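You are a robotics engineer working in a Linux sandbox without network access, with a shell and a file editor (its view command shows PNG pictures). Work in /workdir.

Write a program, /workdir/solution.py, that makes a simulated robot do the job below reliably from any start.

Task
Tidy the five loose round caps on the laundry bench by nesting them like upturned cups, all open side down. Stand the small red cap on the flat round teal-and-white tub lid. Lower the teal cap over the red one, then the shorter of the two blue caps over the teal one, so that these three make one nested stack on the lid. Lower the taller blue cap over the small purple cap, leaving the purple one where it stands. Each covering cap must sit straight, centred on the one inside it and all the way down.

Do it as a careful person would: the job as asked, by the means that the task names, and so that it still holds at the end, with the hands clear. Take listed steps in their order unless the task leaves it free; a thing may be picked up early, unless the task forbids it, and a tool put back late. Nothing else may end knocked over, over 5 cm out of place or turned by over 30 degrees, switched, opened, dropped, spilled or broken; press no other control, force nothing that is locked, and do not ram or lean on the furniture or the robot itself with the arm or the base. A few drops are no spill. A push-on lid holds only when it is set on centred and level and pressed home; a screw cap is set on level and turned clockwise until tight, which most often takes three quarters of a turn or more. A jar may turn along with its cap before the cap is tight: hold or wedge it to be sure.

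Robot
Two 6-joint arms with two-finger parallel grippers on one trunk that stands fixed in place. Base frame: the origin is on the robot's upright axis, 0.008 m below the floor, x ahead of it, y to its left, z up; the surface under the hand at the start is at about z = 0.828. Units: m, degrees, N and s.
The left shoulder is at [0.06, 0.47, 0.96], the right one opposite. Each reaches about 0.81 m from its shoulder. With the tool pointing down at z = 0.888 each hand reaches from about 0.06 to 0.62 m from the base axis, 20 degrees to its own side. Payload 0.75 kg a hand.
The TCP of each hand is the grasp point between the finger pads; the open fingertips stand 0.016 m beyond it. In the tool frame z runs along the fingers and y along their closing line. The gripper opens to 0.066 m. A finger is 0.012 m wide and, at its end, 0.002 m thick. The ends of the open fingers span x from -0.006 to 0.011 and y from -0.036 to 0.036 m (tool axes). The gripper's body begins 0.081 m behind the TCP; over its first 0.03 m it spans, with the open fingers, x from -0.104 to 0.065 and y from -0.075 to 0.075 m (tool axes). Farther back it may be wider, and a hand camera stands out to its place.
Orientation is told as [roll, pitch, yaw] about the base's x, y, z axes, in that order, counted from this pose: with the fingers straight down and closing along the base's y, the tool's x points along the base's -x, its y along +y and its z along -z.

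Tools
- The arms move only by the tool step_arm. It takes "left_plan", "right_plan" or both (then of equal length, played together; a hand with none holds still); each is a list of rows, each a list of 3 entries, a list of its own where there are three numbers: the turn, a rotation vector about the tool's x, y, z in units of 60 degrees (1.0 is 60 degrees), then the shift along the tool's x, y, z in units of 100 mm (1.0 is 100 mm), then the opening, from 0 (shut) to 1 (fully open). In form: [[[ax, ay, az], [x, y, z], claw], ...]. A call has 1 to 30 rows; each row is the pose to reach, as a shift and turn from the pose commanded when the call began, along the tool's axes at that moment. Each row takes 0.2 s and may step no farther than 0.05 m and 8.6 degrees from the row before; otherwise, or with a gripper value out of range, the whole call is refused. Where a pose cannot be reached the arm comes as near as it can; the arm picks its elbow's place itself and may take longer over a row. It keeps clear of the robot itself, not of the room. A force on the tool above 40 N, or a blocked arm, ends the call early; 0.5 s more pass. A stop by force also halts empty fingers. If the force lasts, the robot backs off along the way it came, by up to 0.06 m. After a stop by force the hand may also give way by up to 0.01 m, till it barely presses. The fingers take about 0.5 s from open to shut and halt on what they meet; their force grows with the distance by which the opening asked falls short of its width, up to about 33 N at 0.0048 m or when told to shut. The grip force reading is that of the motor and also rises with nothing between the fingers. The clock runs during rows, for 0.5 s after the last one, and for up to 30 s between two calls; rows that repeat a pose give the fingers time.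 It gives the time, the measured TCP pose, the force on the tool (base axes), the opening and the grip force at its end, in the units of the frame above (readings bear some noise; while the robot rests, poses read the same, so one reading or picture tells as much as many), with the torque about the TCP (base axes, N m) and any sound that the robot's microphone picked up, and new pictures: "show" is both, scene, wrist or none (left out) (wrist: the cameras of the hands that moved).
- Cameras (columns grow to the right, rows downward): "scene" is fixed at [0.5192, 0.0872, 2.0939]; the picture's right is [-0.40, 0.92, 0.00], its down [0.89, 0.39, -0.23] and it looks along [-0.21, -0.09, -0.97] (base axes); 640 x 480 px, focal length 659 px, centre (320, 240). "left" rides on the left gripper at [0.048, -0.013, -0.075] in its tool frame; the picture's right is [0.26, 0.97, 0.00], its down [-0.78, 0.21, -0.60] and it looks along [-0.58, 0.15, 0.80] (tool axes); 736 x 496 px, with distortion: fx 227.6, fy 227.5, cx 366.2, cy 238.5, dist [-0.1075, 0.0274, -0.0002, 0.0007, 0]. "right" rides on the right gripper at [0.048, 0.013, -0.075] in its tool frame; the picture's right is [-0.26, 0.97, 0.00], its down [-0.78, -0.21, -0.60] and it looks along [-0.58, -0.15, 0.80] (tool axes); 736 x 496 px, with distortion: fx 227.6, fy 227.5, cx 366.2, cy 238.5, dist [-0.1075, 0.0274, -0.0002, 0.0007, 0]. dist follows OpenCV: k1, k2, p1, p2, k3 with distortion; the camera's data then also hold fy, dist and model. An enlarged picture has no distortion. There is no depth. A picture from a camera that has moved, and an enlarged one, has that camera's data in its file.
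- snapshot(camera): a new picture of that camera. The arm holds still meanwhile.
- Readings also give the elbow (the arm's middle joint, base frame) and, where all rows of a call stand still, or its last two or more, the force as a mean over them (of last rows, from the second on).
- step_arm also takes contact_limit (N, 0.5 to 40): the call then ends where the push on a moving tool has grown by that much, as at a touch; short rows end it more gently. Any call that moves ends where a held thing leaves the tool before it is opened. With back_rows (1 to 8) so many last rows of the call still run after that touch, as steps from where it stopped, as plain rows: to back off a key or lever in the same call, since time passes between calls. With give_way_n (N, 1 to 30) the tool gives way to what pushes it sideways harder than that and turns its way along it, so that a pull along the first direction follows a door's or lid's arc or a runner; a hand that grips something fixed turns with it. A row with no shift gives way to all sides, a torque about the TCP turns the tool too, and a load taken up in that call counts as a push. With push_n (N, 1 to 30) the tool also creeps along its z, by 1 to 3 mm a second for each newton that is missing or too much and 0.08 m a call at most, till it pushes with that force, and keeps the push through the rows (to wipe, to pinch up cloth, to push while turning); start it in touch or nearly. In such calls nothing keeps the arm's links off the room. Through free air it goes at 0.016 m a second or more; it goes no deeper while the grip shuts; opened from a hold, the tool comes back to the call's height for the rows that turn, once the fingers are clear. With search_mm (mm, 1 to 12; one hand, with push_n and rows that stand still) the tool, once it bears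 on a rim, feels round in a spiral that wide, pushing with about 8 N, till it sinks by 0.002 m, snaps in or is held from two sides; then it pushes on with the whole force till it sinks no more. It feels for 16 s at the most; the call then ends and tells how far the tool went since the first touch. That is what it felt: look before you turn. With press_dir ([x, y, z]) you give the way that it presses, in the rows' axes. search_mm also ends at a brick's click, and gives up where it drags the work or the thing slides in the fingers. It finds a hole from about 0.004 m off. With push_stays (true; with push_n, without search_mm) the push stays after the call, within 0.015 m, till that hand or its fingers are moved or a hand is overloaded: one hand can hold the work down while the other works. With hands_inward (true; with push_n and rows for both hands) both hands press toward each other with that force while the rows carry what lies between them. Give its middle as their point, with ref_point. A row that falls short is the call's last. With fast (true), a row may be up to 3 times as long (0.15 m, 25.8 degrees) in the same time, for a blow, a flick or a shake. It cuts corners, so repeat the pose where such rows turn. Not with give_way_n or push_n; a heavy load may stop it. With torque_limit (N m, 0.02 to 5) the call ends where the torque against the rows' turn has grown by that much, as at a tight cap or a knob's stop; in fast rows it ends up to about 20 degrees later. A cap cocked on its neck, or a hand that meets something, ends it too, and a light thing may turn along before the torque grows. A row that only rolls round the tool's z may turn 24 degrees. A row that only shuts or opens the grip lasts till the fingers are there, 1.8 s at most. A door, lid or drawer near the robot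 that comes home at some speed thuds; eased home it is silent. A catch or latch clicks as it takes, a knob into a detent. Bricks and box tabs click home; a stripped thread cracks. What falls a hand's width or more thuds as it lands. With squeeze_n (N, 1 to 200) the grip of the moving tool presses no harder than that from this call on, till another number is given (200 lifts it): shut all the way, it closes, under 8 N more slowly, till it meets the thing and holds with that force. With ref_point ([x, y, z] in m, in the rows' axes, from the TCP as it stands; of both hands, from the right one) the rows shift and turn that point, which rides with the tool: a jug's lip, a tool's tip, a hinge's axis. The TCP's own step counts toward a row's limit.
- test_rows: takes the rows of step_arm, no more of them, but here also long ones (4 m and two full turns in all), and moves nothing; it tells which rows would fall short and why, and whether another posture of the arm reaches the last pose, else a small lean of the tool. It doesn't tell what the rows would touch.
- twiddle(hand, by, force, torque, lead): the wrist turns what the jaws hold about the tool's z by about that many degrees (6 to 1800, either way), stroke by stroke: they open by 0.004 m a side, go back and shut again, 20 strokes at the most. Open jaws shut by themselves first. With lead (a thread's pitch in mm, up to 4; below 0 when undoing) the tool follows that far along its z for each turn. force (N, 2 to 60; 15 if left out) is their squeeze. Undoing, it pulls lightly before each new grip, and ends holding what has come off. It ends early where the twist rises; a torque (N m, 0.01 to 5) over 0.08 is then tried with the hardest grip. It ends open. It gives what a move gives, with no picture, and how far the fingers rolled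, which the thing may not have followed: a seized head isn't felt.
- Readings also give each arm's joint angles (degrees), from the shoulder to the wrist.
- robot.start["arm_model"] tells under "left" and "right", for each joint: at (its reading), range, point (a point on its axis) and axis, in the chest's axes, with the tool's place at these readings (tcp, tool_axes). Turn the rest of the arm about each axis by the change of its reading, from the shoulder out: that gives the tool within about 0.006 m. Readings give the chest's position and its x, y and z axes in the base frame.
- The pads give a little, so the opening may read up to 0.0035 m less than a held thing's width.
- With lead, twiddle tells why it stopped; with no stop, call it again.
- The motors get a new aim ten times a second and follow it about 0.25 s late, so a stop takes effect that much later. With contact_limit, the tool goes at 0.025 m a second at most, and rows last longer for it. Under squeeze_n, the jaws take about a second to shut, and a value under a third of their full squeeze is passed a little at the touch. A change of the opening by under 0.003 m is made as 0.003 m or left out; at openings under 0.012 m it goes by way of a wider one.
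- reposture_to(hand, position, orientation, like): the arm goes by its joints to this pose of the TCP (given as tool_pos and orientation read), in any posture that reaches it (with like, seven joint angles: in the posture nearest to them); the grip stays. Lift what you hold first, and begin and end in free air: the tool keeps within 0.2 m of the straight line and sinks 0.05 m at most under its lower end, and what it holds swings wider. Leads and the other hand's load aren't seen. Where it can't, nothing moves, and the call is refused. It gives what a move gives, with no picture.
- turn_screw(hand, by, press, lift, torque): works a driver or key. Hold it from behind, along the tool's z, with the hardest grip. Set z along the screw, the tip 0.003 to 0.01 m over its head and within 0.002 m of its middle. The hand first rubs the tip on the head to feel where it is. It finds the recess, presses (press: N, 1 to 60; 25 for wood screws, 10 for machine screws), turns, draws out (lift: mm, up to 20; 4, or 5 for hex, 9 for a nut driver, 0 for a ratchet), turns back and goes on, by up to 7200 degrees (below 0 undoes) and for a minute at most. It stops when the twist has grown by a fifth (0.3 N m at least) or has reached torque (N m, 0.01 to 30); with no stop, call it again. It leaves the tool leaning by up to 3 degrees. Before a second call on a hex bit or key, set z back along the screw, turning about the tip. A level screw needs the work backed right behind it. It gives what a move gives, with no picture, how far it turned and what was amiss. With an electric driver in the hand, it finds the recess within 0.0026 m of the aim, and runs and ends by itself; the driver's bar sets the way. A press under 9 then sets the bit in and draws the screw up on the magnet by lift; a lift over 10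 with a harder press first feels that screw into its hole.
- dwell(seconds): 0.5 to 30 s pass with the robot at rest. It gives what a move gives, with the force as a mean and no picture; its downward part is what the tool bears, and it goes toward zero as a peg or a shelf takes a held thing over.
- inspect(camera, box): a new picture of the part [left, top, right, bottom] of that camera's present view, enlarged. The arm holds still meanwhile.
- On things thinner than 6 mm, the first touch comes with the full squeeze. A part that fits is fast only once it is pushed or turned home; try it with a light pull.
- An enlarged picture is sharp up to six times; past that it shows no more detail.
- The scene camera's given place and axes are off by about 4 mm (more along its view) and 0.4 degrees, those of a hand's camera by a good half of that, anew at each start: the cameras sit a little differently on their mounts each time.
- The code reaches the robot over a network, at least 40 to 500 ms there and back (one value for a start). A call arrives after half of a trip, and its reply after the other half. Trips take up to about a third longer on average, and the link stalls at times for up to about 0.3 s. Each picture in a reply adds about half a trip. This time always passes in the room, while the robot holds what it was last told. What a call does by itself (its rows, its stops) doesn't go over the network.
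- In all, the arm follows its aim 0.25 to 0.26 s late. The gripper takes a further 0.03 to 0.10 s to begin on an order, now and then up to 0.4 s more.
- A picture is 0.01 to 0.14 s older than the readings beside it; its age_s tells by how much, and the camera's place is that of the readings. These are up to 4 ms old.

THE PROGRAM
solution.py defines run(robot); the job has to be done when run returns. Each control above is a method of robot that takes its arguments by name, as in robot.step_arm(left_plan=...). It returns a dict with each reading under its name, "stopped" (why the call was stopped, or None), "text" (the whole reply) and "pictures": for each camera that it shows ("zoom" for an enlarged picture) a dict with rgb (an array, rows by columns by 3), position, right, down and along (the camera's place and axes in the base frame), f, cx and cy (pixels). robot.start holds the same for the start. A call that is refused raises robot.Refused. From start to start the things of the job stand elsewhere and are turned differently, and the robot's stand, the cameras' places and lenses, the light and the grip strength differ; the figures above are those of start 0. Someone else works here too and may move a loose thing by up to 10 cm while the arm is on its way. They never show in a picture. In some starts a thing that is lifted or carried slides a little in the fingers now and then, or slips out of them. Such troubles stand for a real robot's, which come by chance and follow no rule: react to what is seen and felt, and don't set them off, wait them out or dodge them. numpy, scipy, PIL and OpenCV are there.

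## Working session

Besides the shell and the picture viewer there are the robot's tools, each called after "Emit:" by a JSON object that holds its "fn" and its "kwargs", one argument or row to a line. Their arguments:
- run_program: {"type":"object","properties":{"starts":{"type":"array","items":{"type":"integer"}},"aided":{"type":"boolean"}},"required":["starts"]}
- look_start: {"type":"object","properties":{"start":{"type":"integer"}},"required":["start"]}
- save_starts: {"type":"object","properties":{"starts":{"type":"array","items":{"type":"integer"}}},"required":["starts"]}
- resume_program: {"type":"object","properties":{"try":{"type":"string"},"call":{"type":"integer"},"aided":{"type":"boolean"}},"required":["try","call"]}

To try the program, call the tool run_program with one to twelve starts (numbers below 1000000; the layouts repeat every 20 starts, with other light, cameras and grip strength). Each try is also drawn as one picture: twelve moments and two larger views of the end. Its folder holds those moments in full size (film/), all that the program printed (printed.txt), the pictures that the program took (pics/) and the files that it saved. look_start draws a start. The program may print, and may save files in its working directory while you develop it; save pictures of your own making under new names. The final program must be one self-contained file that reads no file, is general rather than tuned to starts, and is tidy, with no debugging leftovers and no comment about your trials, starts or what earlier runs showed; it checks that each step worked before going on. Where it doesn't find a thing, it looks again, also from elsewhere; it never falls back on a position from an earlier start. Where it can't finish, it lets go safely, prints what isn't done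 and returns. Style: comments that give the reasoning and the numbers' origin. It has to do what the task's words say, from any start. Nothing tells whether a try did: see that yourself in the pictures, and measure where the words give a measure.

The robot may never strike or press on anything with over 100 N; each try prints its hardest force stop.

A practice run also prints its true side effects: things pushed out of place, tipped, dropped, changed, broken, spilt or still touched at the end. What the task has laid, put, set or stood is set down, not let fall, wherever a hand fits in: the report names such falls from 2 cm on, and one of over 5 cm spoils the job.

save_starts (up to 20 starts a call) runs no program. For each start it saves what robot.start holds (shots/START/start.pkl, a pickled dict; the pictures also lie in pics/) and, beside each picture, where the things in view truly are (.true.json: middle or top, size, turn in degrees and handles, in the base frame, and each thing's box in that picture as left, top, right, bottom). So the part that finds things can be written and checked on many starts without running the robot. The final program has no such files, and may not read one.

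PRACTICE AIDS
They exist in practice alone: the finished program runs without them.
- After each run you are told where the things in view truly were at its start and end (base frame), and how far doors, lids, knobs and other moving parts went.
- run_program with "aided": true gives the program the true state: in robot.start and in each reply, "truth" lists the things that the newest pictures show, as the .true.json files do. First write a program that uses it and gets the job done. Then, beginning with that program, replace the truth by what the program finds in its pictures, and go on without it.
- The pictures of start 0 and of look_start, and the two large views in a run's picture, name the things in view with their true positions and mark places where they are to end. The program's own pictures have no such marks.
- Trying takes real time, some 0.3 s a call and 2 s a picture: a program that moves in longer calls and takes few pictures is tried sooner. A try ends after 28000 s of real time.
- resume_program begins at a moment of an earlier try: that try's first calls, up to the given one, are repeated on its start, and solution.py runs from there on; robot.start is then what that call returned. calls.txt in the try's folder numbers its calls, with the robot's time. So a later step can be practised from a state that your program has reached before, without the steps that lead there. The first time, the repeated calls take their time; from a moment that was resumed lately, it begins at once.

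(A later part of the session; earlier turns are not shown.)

```bash
cd /workdir; sed -n 1,520p dev/main.py
```

```text
"""Nest the five caps: red, teal and short blue on the tub lid, tall blue over purple.

The scene camera gives a map of the bench and checks every finished step.  The arm's
readings are off by millimetres and degrees, while the tightest pair of caps leaves
about 2 mm all round, so all fine work is steered by the hand's own camera, in which
fingers, held cap and target are measured against one another.  The hand leans
outward: that is what lets it reach the lid, and its camera then looks in under the
held cap.

Lengths are metres and joint angles degrees, except where a name or comment says mm.
"""
from collections import Counter, namedtuple
from itertools import islice, permutations

import cv2
import numpy as np
from scipy.ndimage import gaussian_filter1d, uniform_filter1d
from scipy.spatial.transform import Rotation

MM = 0.001
DEG = np.pi / 180
UP = np.array([0.0, 0.0, 1.0])
LEVEL = np.eye(3)
TOOL_DOWN = np.diag([-1.0, 1.0, -1.0])  # the tool's axes at orientation [0, 0, 0]


class Trouble(Exception):
    """A step went otherwise than planned; the bench has to be looked over afresh."""


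def turn(vector):
    return Rotation.from_rotvec(vector).as_matrix()


def turn_vector(matrix):
    return Rotation.from_matrix(matrix).as_rotvec()


def turn_onto(axis, target):
    """The smallest turn that takes this axis to the target."""
    return Rotation.align_vectors([target], [axis])[0].as_matrix()


def flat(vector):
    """The horizontal length of a vector."""
    return float(np.hypot(vector[0], vector[1]))


# ---------------------------------------------------------------------------- shapes

# A convex piece of a thing.  sign is 1 where the colour lies inside its outline and -1
# where it lies outside; a piece hides the pieces of its own and of higher layers.
Part = namedtuple("Part", "points colour sign layer")
Shape = namedtuple("Shape", "radius height parts")
Pose = namedtuple("Pose", "axes foot")  # foot: the middle of the rim that it stands on


def rings(profile_mm):
    """Points on a body of revolution, from (radius, height) pairs."""
    a = np.linspace(0, 2 * np.pi, 96, endpoint=False)
    return MM * np.vstack([np.c_[r * np.cos(a), r * np.sin(a), np.full_like(a, z)]
                           for r, z in profile_mm])


def cup(foot, top, height, fillet):
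    """An upturned cup with these radii at foot and top and a rounded top edge (mm)."""
    arc = np.linspace(0, np.pi / 2, 5)
    edge = zip(top - fillet * (1 - np.cos(arc)), height - fillet * (1 - np.sin(arc)))
    return rings([(foot, 0.3), *edge])


def cap_shape(colour, foot, top, height, fillet):
    return Shape(foot * MM, height * MM, [Part(cup(foot, top, height, fillet), colour, 1, 0)])


# Sizes in mm, as measured in enlarged views from above and from the side.  The lid's
# second part is its white label.
SHAPES = {
    "lid": Shape(55 * MM, 9.6 * MM, [Part(cup(54.7, 55, 9.6, 1.9), "teal", 1, 2),
                                     Part(rings([(39.6, 8.15)]), "teal", -1, 1)]),
    "red": cap_shape("red", 17.5, 17.4, 28, 1.7),
    "teal": cap_shape("teal", 24.5, 24.4, 36, 1.7),
    "purple": cap_shape("purple", 19.7, 19.3, 24, 1.7),
    "short blue": cap_shape("blue", 28.5, 28.4, 40, 1.7),
    "tall blue": cap_shape("blue", 28, 27.3, 52, 4.1),
}
COLOURS = ("red", "teal", "purple", "blue")
STEPS = [("red", "lid"), ("teal", "red"), ("short blue", "teal"), ("tall blue", "purple")]

# Corners of the last 20 mm of a finger, in tool axes with y counted from its tip's
# inner edge, as the hand camera shows them at different openings.
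FINGERTIP = MM * np.array([(8.5, 0, 16), (-1.5, 0, 16), (8.5, 2.3, 16), (-1.5, 2.3, 16),
                           (11.6, 2.1, -4), (-8.9, 2.1, -4), (11.6, 14, -4), (-8.9, 14, -4)])
FINGER = np.vstack([FINGERTIP, MM * np.array([(x, y, -45) for x in (-24, 32) for y in (6, 38)])])
# The underside of the gripper's body (81 mm behind the TCP, 75 mm to either side) and
# of the camera, which stands out to x = 65 mm.
GRIPPER = MM * np.array([(35, y, z) for y in range(-75, 76, 25) for z in (-81, -111)]
                        + [(65, y, z) for y in (-25, 0, 25) for z in (-75, -95)])
PINCH = MM * np.array([2, 0, 6])  # the middle of the pads, 10 mm behind their tips
OPEN = 66 * MM


def fingers(points, opening):
    """These points of a finger on both fingers, in tool axes."""
    return [(points + [0, opening / 2, 0]) * [1, side, 1] for side in (1, -1)]


def hand(opening):
    """The lower corners of the whole hand, in tool axes."""
    return np.vstack([GRIPPER, *fingers(FINGER, opening)])


def placed(points, pose):
    return points @ pose.axes.T + pose.foot


def body(name, pose):
    """Points all over the outside of a thing at this pose."""
    return placed(SHAPES[name].parts[0].points, pose)


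# ---------------------------------------------------------------------------- seeing

# Middle and half width of each hue, in degrees in the plane of log colour ratios, which
# does not change with brightness.
HUES = {"red": (-3, 20), "teal": (172, 26), "blue": (222, 24), "purple": (282, 38),
        "wood": (42, 20)}
# How far an edge is sought from the expected outline in the passes of a fit.
WIDE = MM * np.array([7, 7, 5, 4, 3, 2.4, 2, 1.2, 1.2])
NARROW = MM * np.array([2.4, 2.4, 2, 1.2, 1.2])
# The share of its outline that has to be matched for a thing to count as seen.  Glossy
# walls mirror the bench, so even a perfect fit may lack nearly half of it.
SEEN = 0.42
SURE = 0.72  # a fit with this share is right; no other start is tried after it
# How far off (x, y, z) and how tilted a hand's camera expects to see a thing: at an arm's
# first look, at its first look after a longer way, and after a short step.
UNALIGNED = MM * np.array([20, 20, 20]), 4 * DEG
ALIGNED = MM * np.array([20, 20, 2]), 1 * DEG
TRACKED = MM * np.array([1, 1, 0.5]), 0.2 * DEG


def camera_pose(picture):
    axes = np.c_[picture["right"], picture["down"], picture["along"]]
    return Pose(Rotation.from_matrix(axes).as_matrix(), np.array(picture["position"], float))


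class View:
    """A picture with its camera.  A ray is a point of the undistorted picture at f = 1."""

    def __init__(self, picture, camera=None):
        self.axes, self.position = camera or camera_pose(picture)
        self.f = picture["f"]
        self.centre = np.array([picture["cx"], picture["cy"]]) - 0.5
        self.dist = (0, 0) if picture.get("dist") is None else picture["dist"][:2]
        rgb = cv2.GaussianBlur(picture["rgb"].astype(np.float32), (0, 0), 0.8) + 6
        self.size = np.array(rgb.shape[1::-1])
        self.root = np.sqrt(rgb)  # evens out the grain between light and shade
        r, g, b = cv2.split(np.log(rgb))
        self.chroma, self.hue = cv2.cartToPolar(r - (g + b) / 2, 0.866 * (g - b),
                                                angleInDegrees=True)
        self.tints = {}

    def tint(self, colour):
        """How much each pixel has of this colour, from 0 to 1."""
        if colour not in self.tints:
            if colour == "dark":
                level = 2 * np.log(self.root).mean(2)
                tint = np.clip((np.percentile(level, 70) - level - 0.2) / 0.5, 0, 1)
            else:
                # A colour cast gives grey a chroma up to 0.12; the plastics have about 0.6.
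                middle, half = HUES[colour]
                off = np.abs((self.hue - middle + 180) % 360 - 180)
                tint = (np.clip((half - off) / 8 + 0.5, 0, 1)
                        * np.clip((self.chroma - 0.12) / 0.5, 0, 1))
            self.tints[colour] = tint.astype(np.float32)
        return self.tints[colour]

    def rays(self, points):
        """The rays to these points, and the points' depths."""
        local = (np.atleast_2d(points) - self.position) @ self.axes
        depth = np.maximum(local[:, 2], MM)
        return local[:, :2] / depth[:, None], depth

    def pixels(self, rays):
        r2 = (rays ** 2).sum(-1, keepdims=True)
        return rays * (1 + self.dist[0] * r2 + self.dist[1] * r2 ** 2) * self.f + self.centre

    def shows(self, rays):
        at = self.pixels(rays)
        return ((at > 1) & (at < self.size - 2)).all(-1)

    def sample(self, image, rays):
        at = self.pixels(rays).astype(np.float32)
        return cv2.remap(image, at[..., 0], at[..., 1], cv2.INTER_LINEAR,
                         borderMode=cv2.BORDER_REPLICATE)

    def hull(self, points):
        """Those points of a convex body that lie on its outline, in order."""
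        points = points[self.rays(points)[1] > 8 * MM]
        if len(points) < 3:
            return points[:0]
        rays = (1000 * self.rays(points)[0]).astype(np.float32)
        return points[cv2.convexHull(rays, returnPoints=False)[:, 0]]

    def outline(self, hull):
        """A point every 0.8 mm round a hull, with the outward normals in the picture."""
        loop = np.vstack([hull, hull[:1]])
        run = np.r_[0, np.cumsum(np.linalg.norm(np.diff(loop, axis=0), axis=1))]
        at = np.arange(0, run[-1], 0.8 * MM)
        points = np.stack([np.interp(at, run, c) for c in loop.T], 1)
        rays = self.rays(points)[0]
        normals = (np.roll(rays, -1, 0) - np.roll(rays, 1, 0))[:, ::-1] * [1, -1]
        return points, normals / (np.linalg.norm(normals, axis=1, keepdims=True) + 1e-12)

    def covered(self, hull, points, margin):
        """Which points appear inside this hull or within the margin of it."""
        if not len(hull):
            return np.zeros(len(points), bool)
        polygon = (1000 * self.rays(hull)[0]).astype(np.float32)
        rays, depth = self.rays(points)
        inside = [cv2.pointPolygonTest(polygon, ray, True) for ray in (1000 * rays).tolist()]
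        return np.array(inside) / 1000 * depth > -margin

    def box(self, points, margin):
        """The part of the picture to enlarge so that it holds these points."""
        rays, depth = self.rays(points)
        at = np.clip(self.pixels(rays), 0, self.size)
        span = np.ptp(at, axis=0) + 2 * margin * self.f / np.median(depth)
        size = self.size * np.clip((span / self.size).max(), 1 / 6, 0.7)
        corner = np.clip((at.min(0) + at.max(0) - size) / 2, 0, self.size - size)
        return [int(v) for v in (*corner, *(corner + size))]


def match(view, shape, foot, within, screens=(), taken=()):
    """Slide a standing thing over its level to where its colour fills its outline best.

    The view has to be free of distortion.  Screens are bodies that may hide part of the
    thing; taken are feet to keep away from.  Gives the new foot and the contrast there:
    1 for full colour inside and none around, 0 for no difference.
    """
    points = shape.parts[0].points
    rise = UP * shape.height / 2
    start, depth = view.rays(foot + rise)
    scale = min(1.0, depth[0] / view.f / MM)  # 1 mm a pixel is fine enough here

    def polygon(body):
        return np.int32(np.round(view.pixels(view.rays(view.hull(body))[0]) * scale))

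    tint = cv2.resize(view.tint(shape.parts[0].colour), None, fx=scale, fy=scale,
                      interpolation=cv2.INTER_AREA)
    for screen in screens:
        if len(view.hull(screen)):
            cv2.fillPoly(tint, [polygon(screen)], 0.3)
    for _ in range(3):
        if not all(len(view.hull(part.points + foot)) for part in shape.parts):
            return foot, 0.0
        corners = np.clip(polygon(points + foot), -50, np.array(tint.shape[::-1]) + 50)
        origin = corners.min(0) - 5
        w, h = corners.max(0) - origin + 6
        # The wall counts half as much as the top, as it may only mirror the bench.
        areas = [(points, 0.5), (points[points[:, 2] > rise[2]], 1)]
        body = np.zeros((h, w), np.float32)
        for area, weight in areas + [(part.points, 0) for part in shape.parts[1:]]:
            cv2.fillPoly(body, [np.int32(polygon(area + foot) - origin)], weight)
        around = cv2.dilate(body, np.ones((9, 9))) * (body == 0)
        template = body / max(body.sum(), 1) - around / max(around.sum(), 1)
        padded = cv2.copyMakeBorder(tint, h, h, w, w, cv2.BORDER_CONSTANT, value=0.3 * bool(screens))
        score = cv2.matchTemplate(padded, template, cv2.TM_CCORR)
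        shifts = np.dstack(np.indices(score.shape)[::-1]) - (w, h) - origin
        rays = view.rays(foot + rise)[0] + shifts / scale / view.f
        score[np.linalg.norm(rays - start, axis=2) * depth > within] = 0
        for other in taken:
            apart = np.linalg.norm(rays - view.rays(other + rise)[0], axis=2) * depth
            score[apart < 1.5 * shape.radius] = 0
        best = np.unravel_index(score.argmax(), score.shape)
        ray = view.axes @ np.r_[rays[best], 1]
        if score[best] <= 0 or ray[2] > -0.1:
            return foot, 0.0
        foot = view.position + ray * (foot + rise - view.position)[2] / ray[2] - rise
    return foot, score[best]


def find_edges(view, part, points, normals, reach):
    """Along each normal, the sharpest step near which the part's colour ends.

    Gives the rays to these steps, whether they stand out, and whether colour ends there.
    """
    rays, depth = view.rays(points)
    step = 0.5 * np.median(depth) / view.f
    band = max(int(1.3 * MM / step), 5) | 1
    half = int(reach / step) + 2 + 4 * band
    offsets = np.arange(-half, half + 1) * step * part.sign
    lines = rays[:, None] + normals[:, None] * (offsets / depth[:, None])[..., None]
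    tint = uniform_filter1d(view.sample(view.tint(part.colour), lines), band, axis=1)
    # At a grazing angle the plastic is a mirror and loses its colour short of its edge.
    # So colour finds the edge from afar, but close by, sharpness counts for more.
    close_by = reach < 2.5 * MM
    near, *deeper = (np.roll(tint, k * band + band // 2 + 1, 1) for k in range(3))
    drop = np.maximum(near, 0.7 * np.maximum(*deeper)) - np.roll(tint, -band // 2 - 1, 1)
    slope = np.linalg.norm(
        gaussian_filter1d(view.sample(view.root, lines), 1.2, axis=1, order=1), axis=2)
    score = slope * (np.clip(drop + 0.05, 0, 0.35) + 0.3 * close_by)
    best = score[:, 4 * band:-4 * band].argmax(1) + 4 * band
    row = np.arange(len(best))
    for _ in range(2):
        best += np.argmax([slope[row, best + k] for k in (-1, 0, 1)], axis=0) - 1
    low, peak, high = (slope[row, best + k] for k in (-1, 0, 1))
    between = np.clip(0.5 * (high - low) / np.maximum(2 * peak - low - high, 1e-9), -1, 1)
    found = rays + normals * ((offsets[best] + between * step * part.sign) / depth)[:, None]
    tinted = drop[row, best] > 0.03
    good = peak > np.where(tinted, 0.08, 0.14 if close_by else np.inf)  # grain makes 0.03
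    return found, good & view.shows(found), tinted


def visible_edges(view, parts, poses, screens, reach):
    """The edges along the unhidden outlines, and for each point tried whether it is tinted."""
    hulls = [view.hull(placed(part.points, pose)) for part, pose in zip(parts, poses)]
    edges, tried = [], []
    for i, (part, pose) in enumerate(zip(parts, poses)):
        if not len(hulls[i]):
            continue
        points, normals = view.outline(hulls[i])
        free = view.shows(view.rays(points)[0])
        for j, other in enumerate(parts):
            if j != i and other.layer <= part.layer:
                free &= ~view.covered(hulls[j], points, 1.5 * MM * (other.layer < part.layer))
        for screen in screens:
            free &= ~view.covered(view.hull(screen), points, 1.5 * MM)
        if free.any():
            points, normals = points[free], normals[free]
            found, good, tinted = find_edges(view, part, points, normals, reach)
            own = (points[good] - pose.foot) @ np.linalg.inv(pose.axes).T
            edges.append((i, own, normals[good], found[good]))
            tried.extend(tinted)
    return edges, tried


def misses(view, edges, poses):
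    """How far each outline point lies from its edge, as a length at the thing."""
    out = [np.zeros(0)]
    for i, points, normals, found in edges:
        rays, depth = view.rays(placed(points, poses[i]))
        out.append(((rays - found) * normals).sum(1) * depth)
    return np.concatenate(out)


def fit(view, parts, poses_at, spread, reaches, screens=()):
    """Move the parts till their outlines lie on the picture's edges.

    poses_at(x) gives the parts' poses; x is expected to be zero within spread.  Gives x
    and the share of the outline that ends within 0.4 mm (the ribs' depth) of an edge.
    Any pattern has edges, so the share counts only as far as two fifths of it are tinted.
    """
    x = np.zeros(len(spread))
    stiffness = np.diag(np.array(spread) ** -2.0)
    for reach in reaches:
        edges, tried = visible_edges(view, parts, poses_at(x), screens, reach)
        for scale in (reach / 2, reach / 4, reach / 6):
            miss = misses(view, edges, poses_at(x))
            slopes = np.stack([(misses(view, edges, poses_at(x + d)) - miss) / 1e-5
                               for d in 1e-5 * np.eye(len(x))], 1)
            weighted = slopes.T / (0.4 * MM * (1 + (miss / scale) ** 2)) ** 2
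            x -= np.linalg.solve(weighted @ slopes + stiffness, weighted @ miss + stiffness @ x)
    close = np.abs(misses(view, edges, poses_at(x))) < 0.4 * MM
    return x, min(close.sum(), 2.5 * sum(tried)) / max(len(tried), 20)


def best_fit(fits):
    """The best of these (pose, share) pairs, or the first that is sure."""
    best = (None, -1.0)
    for result in fits:
        best = max(best, result, key=lambda result: result[1])
        if best[1] > SURE:
            break
    return best


def fit_thing(view, name, pose, shift, tilt, reaches, screens=()):
    """The pose of one thing, expected within shift (x, y, z) and tilt of this one."""
    parts = SHAPES[name].parts

    def poses_at(x):
        return [Pose(pose.axes @ turn([x[3], x[4], 0]), pose.foot + x[:3])] * len(parts)

    x, share = fit(view, parts, poses_at, [*shift, tilt, tilt], reaches, screens)
    return poses_at(x)[0], share


def fit_any_way(view, name, foot, screens):
    """The pose of a thing that looks to be at this foot, but may lean any way."""
    half = UP * SHAPES[name].height / 2
    leans = [LEVEL] + [turn(angle * DEG * np.array([np.cos(way), np.sin(way), 0]))
                       for angle in (18, 40) for way in np.arange(6) * 60 * DEG]
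    return best_fit(fit_thing(view, name, Pose(axes, foot + half - axes @ half), [20 * MM] * 3,
                              15 * DEG, WIDE, screens) for axes in leans)


def fit_held(view, name, pose, jaws, reaches):
    """The pose of a cap between jaws that close along this line.

    The thin wall of the tall cap gives by 3 % there, which would pass for 3 mm of depth.
    """
    def pose_at(x):
        return Pose(pose.axes @ turn([x[3], x[4], 0]), pose.foot + x[:3])

    def squashed(x):
        axes, foot = pose_at(x)
        return [Pose(axes - x[5] * np.outer(jaws, jaws) @ axes, foot)]

    x, share = fit(view, SHAPES[name].parts, squashed, [5 * MM] * 3 + [5 * DEG] * 2 + [0.01],
                   np.r_[reaches, NARROW[2:]])
    return pose_at(x), share


def fit_stack(view, name, lid, offset, screens):
    """The lid's pose and the offset from its foot of the cap that stands on it."""
    cap_parts, lid_parts = SHAPES[name].parts, SHAPES["lid"].parts

    def poses_at(x):
        below = Pose(lid.axes @ turn([x[3], x[4], 0]), lid.foot + x[:3])
        above = Pose(below.axes, placed(offset + [x[5], x[6], 0], below))
        return [above] * len(cap_parts) + [below] * len(lid_parts)

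    shift, tilt = TRACKED
    spread = [*shift, tilt, tilt, 0.5 * MM, 0.5 * MM]
    x, share = fit(view, cap_parts + lid_parts, poses_at, spread, NARROW, screens)
    return poses_at(x)[-1], offset + [x[5], x[6], 0], share


# ---------------------------------------------------------------------------- moving

JOINTS = [0, 1, 3, 4, 5, 6]  # the third of the seven listed joints is fixed
# How far each joint's command has to lead it to keep it turning upward and downward in
# its reading (friction and sag).  The shoulder's lead grows with its load and is given
# per metre of reach.  These are typical values; each arm refines its own as it moves.
LEAD = {1: np.array([0.09, -0.4, 0.0, 0.15, 0.0, 0.2]),
        -1: np.array([-0.1, -3.7, -0.7, -0.1, -0.25, -0.2])}
LEAD_RANGE = np.array([0.15, 1.5, 0.5, 0.2, 0.3, 0.2])
STILL = np.array([0.02, 0.05, 0.05, 0.3, 0.1, 0.3])  # a joint asked for less is left alone
FAST, SLOW = 18 * MM, 2.5 * MM  # the way made in a row of 0.2 s
SQUEEZE = 8  # N: many times a cap's weight, yet little enough to leave it round


class Arm:
    """One arm with its camera.

    tool is the TCP's place as read, with its axes corrected by bend, the tilt that the
    camera sees against the bench.  shift leads from the map to the places as read.
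    """

    def __init__(self, robot, side):
        self.robot, self.side = robot, side
        model = robot.start["arm_model"][side]
        chest = np.array(robot.start["chest position"])
        self.rest = np.array(model["at"])[JOINTS]
        self.limits = np.array(model["range"])[JOINTS]
        self.pivots = np.array(model["point"])[JOINTS] + chest
        axes = np.array(model["axis"])[JOINTS]
        self.joint_axes = axes / np.linalg.norm(axes, axis=1, keepdims=True)
        self.rest_tool = Pose(Rotation.from_matrix(np.transpose(model["tool_axes"])).as_matrix(),
                              model["tcp"] + chest)
        self.shoulder = self.pivots[1]
        # Straight ahead of the shoulder the hand is out of the scene camera's and the
        # other arm's way.
        self.home = np.array([0.33, self.shoulder[1], 1.06])
        self.lead = {way: lead.copy() for way, lead in LEAD.items()}
        self.bend, self.shift = LEVEL, np.zeros(3)
        self.parked = self.calibrated = self.aligned = False
        self.claw = 1.0
        self.read(robot.start)
        self.command = self.joints
        camera = camera_pose(robot.start["pictures"][side])
        self.mount = Pose(self.reading.axes.T @ camera.axes,
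                          (camera.foot - self.reading.foot) @ self.reading.axes)
        self.lens = View(robot.start["pictures"][side], self.mount)  # in tool axes

    @property
    def tool(self):
        return Pose(self.reading.axes @ self.bend, self.reading.foot)

    def read(self, reply):
        angles = reply[self.side + "_orientation"]
        self.reading = Pose(Rotation.from_euler("xyz", angles, degrees=True).as_matrix() @ TOOL_DOWN,
                            np.array(reply[self.side + "_tool_pos"]))
        self.opening = reply[self.side + "_opening"]
        # The joints are told to 0.1 degrees, 1 mm at the hand; the pose is finer.
        coarse = np.array(reply[self.side + "_joint angles"])[JOINTS]
        fine = self.solve(self.reading, coarse)
        self.joints = coarse if fine is None else fine

    def forward(self, joints):
        """The tool's pose as it would be read at these joint angles, and the Jacobian."""
        link = Pose(LEVEL, np.zeros(3))
        axes, pivots = [], []
        for axis, pivot, angle in zip(self.joint_axes, self.pivots, (joints - self.rest) * DEG):
            axes.append(link.axes @ axis)
            pivots.append(placed(pivot, link))
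            turned = link.axes @ turn(axis * angle)
            link = Pose(turned, pivots[-1] - turned @ pivot)
        tool = Pose(link.axes @ self.rest_tool.axes, placed(self.rest_tool.foot, link))
        return tool, np.hstack([np.cross(axes, tool.foot - np.array(pivots)), axes]).T

    def solve(self, pose, joints):
        """The joint angles near these at which the tool reads this pose, or None."""
        for _ in range(60):
            now, jacobian = self.forward(joints)
            error = np.r_[pose.foot - now.foot, turn_vector(pose.axes @ now.axes.T)]
            if np.abs(error).max() < 1e-6:
                inside = (joints > self.limits[:, 0]) & (joints < self.limits[:, 1])
                return joints if inside.all() else None
            step = np.linalg.solve(jacobian.T @ jacobian + 1e-6 * np.eye(6), jacobian.T @ error)
            joints = joints + step / DEG * min(1, 0.3 / np.abs(step).max())
        return None

    def bearing(self, place):
        return np.arctan2(*(place - self.shoulder)[1::-1]) / DEG

    def leaning(self, place, lean, swing=0):
        """Tool axes with level jaws, the fingers leaning away from the shoulder (degrees)."""
        angles = [-lean, self.bearing(place) + swing]
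```

```bash
cd /workdir; sed -n 520,880p dev/main.py
```

```text
        angles = [-lean, self.bearing(place) + swing]
        return Rotation.from_euler("yz", angles, degrees=True).as_matrix() @ TOOL_DOWN

    def ease(self, pose):
        """1 where elbow and wrist are well bent in this pose, falling to 0 as one straightens.

        With the elbow bent by a mere 35 degrees, the joints' friction reads as a 40 N push
        and stops the arm.  A nearly straight wrist spins its forearm for every small turn.
        """
        axes, place = pose
        waist = self.bearing(place) * self.joint_axes[0, 2]
        joints = self.solve(Pose(axes @ self.bend.T, place), np.array([waist, 20, 90, 0, 40, 0]))
        return 0.0 if joints is None else min(joints[2] / 52, joints[4] / 21, 1.0)

    def check(self, reply):
        """Take a reply's readings.  After a stop, the command is where the arm has got to."""
        self.read(reply)
        if reply["stopped"]:
            self.command = self.joints
            raise Trouble(f"the {self.side} arm {reply['stopped']}")

    def park(self):
        """Go home by an absolute order, after which the commanded pose is known exactly."""
        self.check(self.robot.reposture_to(hand=self.side, position=self.home.tolist(),
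                                           orientation=[0, 0, 0],
                                           like=np.insert(self.joints, 2, 0).tolist()))
        exact = self.solve(Pose(TOOL_DOWN, self.home), self.joints)
        self.command = self.joints if exact is None else exact
        self.parked = True

    def step(self, rows, **options):
        self.check(self.robot.step_arm(**{self.side + "_plan": rows}, **options))

    def send(self, commands):
        """Command these joint angles one after another, as rows of tool poses."""
        self.parked = False
        for first in range(0, len(commands), 30):
            batch = commands[first:first + 30]
            start = self.forward(self.command)[0]
            poses = [self.forward(command)[0] for command in batch]
            self.step([[(turn_vector(start.axes.T @ pose.axes) / (60 * DEG)).tolist(),
                        ((pose.foot - start.foot) @ start.axes / 0.1).tolist(), self.claw]
                       for pose in poses])
            self.command = batch[-1]

    def lead_scale(self, place):
        return np.array([1, flat(place - self.shoulder), 1, 1, 1, 1])

    def move(self, pose, pace=SLOW):
        """Take the TCP straight to a pose, leading each joint by its friction.

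        Without the lead, the shoulder's dead band alone is worth 30 mm of height.
        """
        (axes, place), start, before = pose, self.reading, self.joints
        twist = turn_vector(axes @ self.bend.T @ start.axes.T)
        count = int(max(3, np.linalg.norm(place - start.foot) / pace + 1,
                        np.linalg.norm(twist) / (4 * DEG) + 1))
        joints, lead, commands = before, self.command - before, []
        for part in np.arange(1, count + 1) / count:
            part = (part + np.sin(part * np.pi / 2)) / 2  # eases into the end
            at = start.foot + (place - start.foot) * part
            ahead = self.solve(Pose(turn(twist * part) @ start.axes, at), joints)
            if ahead is None:
                raise Trouble(f"the {self.side} arm cannot reach {np.round(place, 3)}")
            ways = np.sign(ahead - joints) * (np.abs(ahead - joints) > STILL / count)
            needed = np.select([ways == way for way in self.lead],
                               [value * self.lead_scale(at) for value in self.lead.values()], lead)
            if np.abs(needed - lead).max() > 0.4:  # take up the slack before going on
                commands.append(joints + 0.8 * needed + 0.2 * lead)
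            joints, lead = ahead, needed
            commands.append(joints + lead)
        self.send(commands + commands[-1:])
        shown = (self.command - self.joints) / self.lead_scale(place)
        for way, value in self.lead.items():
            turned = (ways == way) & ((self.joints - before) * way > 0.15)
            likely = np.clip(shown, LEAD[way] - LEAD_RANGE, LEAD[way] + LEAD_RANGE)
            value[turned] += 0.3 * (likely - value)[turned]

    def settle(self, pose, pace=SLOW, within=0.6 * MM):
        """Move, and touch up: every move ends some 0.7 mm astray, 1 mm in height."""
        for _ in range(5):
            self.move(pose, pace)
            error = pose.foot - self.reading.foot
            if flat(error) < within and abs(error[2]) < 2 * within:
                break

    def feel_down(self, depth):
        """Go down by this much, or till the load touches something."""
        rows = np.linspace(0, -UP @ self.reading.axes * depth / 0.1, 21)[1:]
        self.read(self.robot.step_arm(**{self.side + "_plan": [
            [[0, 0, 0], row.tolist(), self.claw] for row in rows]}, contact_limit=8))
        self.command = self.joints

    def grip(self, claw):
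        self.claw = claw
        self.step([[[0, 0, 0], [0, 0, 0], claw]] * 4, squeeze_n=SQUEEZE)

    def enlarge(self, points_in_tool, margin):
        box = self.lens.box(points_in_tool, margin)
        return self.robot.inspect(camera=self.side, box=box)["pictures"]["zoom"]

    def look(self, points, margin):
        """An enlarged view of these points."""
        picture = self.enlarge((points - self.tool.foot) @ self.tool.axes, margin)
        # The arm may have crept on since the last reply; the picture tells where it is now.
        camera = camera_pose(picture)
        axes = camera.axes @ self.mount.axes.T
        self.reading = Pose(axes, camera.foot - axes @ self.mount.foot)
        joints = self.solve(self.reading, self.joints)
        self.joints = self.joints if joints is None else joints
        return View(picture, Pose(self.tool.axes @ self.lens.axes,
                                  placed(self.lens.position, self.tool)))

    def finger_screens(self):
        return [placed(finger, self.tool) for finger in fingers(FINGER, self.opening)]

    def find_camera(self):
        """Find from the open fingertips where the camera truly sits on its mount."""
        parts = [Part(tip, "dark", 1, 0) for tip in fingers(FINGERTIP, self.opening)]
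        inward = np.array([0, -np.sign(self.home[1]), 0])
        for aside in (0.0, 0.08, 0.16):  # in case something dark lies behind a fingertip
            if aside:
                self.move(Pose(TOOL_DOWN, self.home + aside * inward), FAST)
            picture = self.enlarge(np.vstack([part.points for part in parts]), 5 * MM)
            offset, share = fit(View(picture, self.mount), parts,
                                lambda x: [Pose(LEVEL, x)] * 2, [10 * MM] * 3, WIDE)
            if share > SEEN:  # else the given place has to do, which is good to about 3 mm
                self.lens.position = self.mount.foot - offset
                break
        self.calibrated = True
        if not self.parked:
            self.park()


# ---------------------------------------------------------------------------- the job

# The middle of the stretch of bench that the hands reach, and its radius; the height is
# only a first guess, which the lid's size in the picture replaces.
BENCH_MIDDLE, BENCH_RADIUS = np.array([0.40, 0.0, 0.82]), 0.45
CLEAR = 11 * MM  # the room left when passing over or beside things
FREE_AIR = 120 * MM  # the TCP's height over the bench when it travels empty
LEANS = range(16, 53, 4)  # degrees: less hides the target, more brings the camera too low
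SWINGS = sorted(range(-96, 97, 12), key=abs)  # degrees round the cap from the arm's bearing
WORKABLE = 0.78  # the least merit of a plan: an elbow bent by 41 degrees, a wrist by 16
WALL = 2 * MM  # the thickness of a cap's wall
CENTRED = 2.1 * MM  # a cover farther than this from its inner cap's axis is set again
ON_LID = 8 * MM  # the same for the red cap: the stack then stays on the flat label
ROUNDS = 20  # four moves do the job; the rest is for putting mishaps right


class Job:
    def __init__(self, robot):
        self.robot = robot
        self.arms = [Arm(robot, "left"), Arm(robot, "right")]
        self.bench = BENCH_MIDDLE[2]
        self.scene = None  # the view of the whole bench at the last survey
        self.at = {}  # the map: each thing's foot where it was last seen or put
        self.askew = {}  # the axes of any cap that does not stand flat
        self.seen = set()  # the things that are in sight
        self.held = None  # the name of the cap in the hand
        self.hold = None  # its pose in tool axes
        self.tried = Counter()  # how often each cap was gone for, by arm and lean

    # ---- the map

    def pose(self, name, shift=0.0):
        return Pose(self.askew.get(name, LEVEL), self.at[name] + shift)

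    def on_lid(self, foot):
        return "lid" in self.at and flat(foot - self.at["lid"]) < SHAPES["lid"].radius

    def standing(self, foot):
        """A cap's foot at the height of what it would stand on there."""
        return np.r_[foot[:2], self.bench + SHAPES["lid"].height * self.on_lid(foot)]

    def outermost(self, name):
        """The thing itself if in sight, else the wider cap that hides it, else None."""
        if name in self.seen:
            return name
        return next((cap for cap, _ in STEPS if cap in self.seen and name in self.at
                     and SHAPES[cap].radius > SHAPES[name].radius + WALL
                     and flat(self.at[cap] - self.at[name]) < SHAPES[cap].radius + 5 * MM), None)

    def done(self, cap, base):
        if not (self.outermost(cap) and self.outermost(base)) or cap in self.askew:
            return False
        off = flat(self.at[cap] - self.at[base])
        return off < ON_LID if base == "lid" else off < CENTRED and base not in self.seen

    def undone(self):
        return [step for step in STEPS if not self.done(*step)]

    def room(self, points, but):
        """The least distance from these points of the map to the things on the bench."""
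        gaps = [np.inf]
        for name in set(self.at) - set(but):
            outline = body(name, self.pose(name))
            middle = outline.mean(0)
            aside = np.hypot(*(points - middle).T[:2]) - np.hypot(*(outline - middle).T[:2]).max()
            gaps.append(np.maximum(aside, points[:, 2] - outline[:, 2].max()).min())
        return min(gaps)

    def note_lid(self, foot):
        """Enter the lid's place; what stands on it has gone along."""
        moved = foot - self.at.setdefault("lid", foot)
        for name in [name for name, at in self.at.items() if self.on_lid(at)]:
            self.at[name] = self.at[name] + moved
        self.seen.add("lid")

    # ---- the scene camera

    def overview(self):
        return View(self.robot.snapshot(camera="scene")["pictures"]["scene"])

    def likely_feet(self, name, count, taken=()):
        """Where the scene's colours suggest a thing, the likeliest place first."""
        taken = list(taken)
        for _ in range(count):
            foot, contrast = match(self.scene, SHAPES[name], np.r_[BENCH_MIDDLE[:2], self.bench],
                                   BENCH_RADIUS, taken=taken)
            if contrast < 0.1:  # a top that glares white still has more, from its edge
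                return
            taken.append(foot)
            yield foot

    def close_up(self, foot):
        box = self.scene.box(foot + 20 * MM * UP, 68 * MM)
        return View(self.robot.inspect(camera="scene", box=box)["pictures"]["zoom"])

    def survey_lid(self):
        for foot in self.likely_feet("lid", 3):
            pose, share = fit_thing(self.close_up(foot), "lid", Pose(LEVEL, foot),
                                    [30 * MM] * 3, 0.01 * DEG, WIDE)
            if share > SEEN:
                if not self.at:  # one bench height is kept, so that surveys compare
                    self.bench = pose.foot[2]
                sight = pose.foot - self.scene.position
                self.note_lid(pose.foot + sight * (self.bench - pose.foot[2]) / sight[2])
                return

    def fit_standing(self, view, name, foot):
        """A cap near this foot.  The lid's teal ring can draw the colour match aside."""
        feet = [match(view, SHAPES[name], self.standing(foot), 15 * MM)[0]]
        if name in self.at and flat(self.at[name] - foot) < 30 * MM:
            feet.append(self.standing(self.at[name]))
        return best_fit(fit_thing(view, name, Pose(LEVEL, start), [10 * MM, 10 * MM, 0.01 * MM],
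                                  0.01 * DEG, reaches)
                        for reaches in (NARROW, WIDE) for start in feet)

    def survey_caps(self, names):
        """Find the caps of one colour."""
        spots = []
        for foot in self.likely_feet(names[0], len(names) + 1):
            view = self.close_up(foot)
            fits = {name: self.fit_standing(view, name, foot) for name in names}
            if max(share for _, share in fits.values()) > SEEN:
                spots.append(fits)
            if len(spots) == len(names):
                break
        # From straight above, one blue cap passes for the other, so they are judged together.
        order = max(permutations(names, len(spots)),
                    key=lambda order: sum(fits[name][1] for name, fits in zip(order, spots)))
        for name, fits in zip(order, spots):
            self.at[name] = fits[name][0].foot
            self.seen.add(name)

    def survey(self):
        """Bring the map up to date, with both arms parked."""
        self.scene = self.overview()
        was_done = [step for step in STEPS if self.done(*step)]
        self.seen, self.askew = set(), {}
        self.survey_lid()
        if "lid" not in self.seen:
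            self.seek("lid")
        for colour in COLOURS:
            self.survey_caps([name for name in SHAPES if colour in name])
        for cap, base in reversed(STEPS[1:]):
            if base not in self.seen and base in self.at and self.outermost(cap):
                # A hidden cap is within the play that its cover leaves, or has been pushed there.
                off = (self.at[base] - self.at[cap]) * [1, 1, 0]
                play = SHAPES[cap].radius - WALL - SHAPES[base].radius
                if flat(off) > play and (flat(off) < SHAPES[cap].radius or (cap, base) in was_done):
                    self.at[base] = self.at[cap] + off * play / flat(off)
        for name in ("short blue", "teal", "red", "tall blue", "purple"):  # covers first
            if not self.outermost(name):
                self.seek(name)

    def check_unmoved(self, arm):
        """Colour where the survey saw none, away from all known things, is a thing moved."""
        now = self.overview()
        new = np.uint8(sum(now.tint(c) - self.scene.tint(c) > 0.5 for c in COLOURS))
        known = [body(name, self.pose(name)) for name in self.at]
        if self.held:
            known.append(body(self.held, self.held_pose(arm)) - arm.shift)
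        for points in known:
            outline = [np.int32(now.pixels(now.rays(now.hull(points))[0]))]
            cv2.fillPoly(new, outline, 0)
            cv2.polylines(new, outline, True, 0, 6)
        if cv2.erode(new, np.ones((5, 5))).any():  # 5 pixels are 8 mm, half the lid's ring
            raise Trouble("something on the bench has been moved")

    # ---- the hand camera

    def held_pose(self, arm):
        return Pose(arm.tool.axes @ self.hold.axes, placed(self.hold.foot, arm.tool))

    def note_hold(self, arm, pose):
        self.hold = Pose(arm.tool.axes.T @ pose.axes, (pose.foot - arm.tool.foot) @ arm.tool.axes)

    def align(self, arm, name, pose):
        """Correct the arm's bend and shift, so that a thing seen at this pose fits the map."""
        undo, tool = turn_onto(pose.axes[:, 2], self.pose(name).axes[:, 2]), arm.tool
        arm.bend = arm.reading.axes.T @ undo @ tool.axes
        arm.shift = tool.foot + undo @ (pose.foot - tool.foot) - self.at[name]
        arm.aligned = True
        for other in self.arms:  # most of the shift is the scene camera's, and so is shared
            if not other.aligned:
                other.shift = arm.shift

    def locate(self, arm, view, name, fresh, screens, upon=()):
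        """The pose, as read, of a thing that should be where the map has it, and its share.

        fresh: the hand has come some way, so the thing is sought, not merely tracked.
        upon: bodies that stand on it and hide parts of it, counted from its foot.
        """
        axes, expected = self.pose(name, arm.shift)
        feet, spread, reaches = [expected], TRACKED, NARROW
        if fresh:
            spread, reaches = ALIGNED if arm.aligned else UNALIGNED, WIDE
            feet += [match(view, SHAPES[name], expected + UP * rise * MM, 35 * MM, screens)[0]
                     for rise in ((0,) if arm.aligned else (0, 12, -12, 24))]
        return best_fit(fit_thing(view, name, Pose(axes, foot), *spread, reaches,
                                  screens + [points + foot for points in upon]) for foot in feet)

    def seek(self, name):
        """Look for a thing that the scene camera misses with the hands' cameras."""
        colour = SHAPES[name].parts[0].colour
        alike = [self.at[other] for other in self.seen if colour in other and name != "lid"]
        lookouts = [np.r_[BENCH_MIDDLE[0], y, self.bench] for y in (0.15, -0.15)]
        for spot in [*self.likely_feet(name, 1, alike), *lookouts]:
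            arm = min(self.arms, key=lambda arm: flat(spot - arm.shoulder))
            # With the fingers straight down, the camera looks 36 degrees outward.
            outward = (spot - arm.shoulder) * [1, 1, 0]
            place = arm.shoulder + outward * np.clip(flat(outward) - 0.04, 0.3, 0.52) / flat(outward)
            arm.settle(np.r_[place[:2], self.bench + 0.14], arm.leaning(spot, 0), FAST, 5 * MM)
            spot, screens = spot + arm.shift, arm.finger_screens()
            foot, contrast = match(arm.look(spot, 0.2), SHAPES[name], spot, 0.2, screens,
                                   [other + arm.shift for other in alike])
            share = 0
            if contrast > 0.1:
                view = arm.look(body(name, Pose(LEVEL, foot)), 25 * MM)
                pose, share = fit_any_way(view, name, foot, screens)
            self.withdraw(arm)
            if share > SEEN:
                break
        else:
            return
        foot = pose.foot - arm.shift
        if name == "lid":
            self.note_lid(np.r_[foot[:2], self.bench])
            return
```

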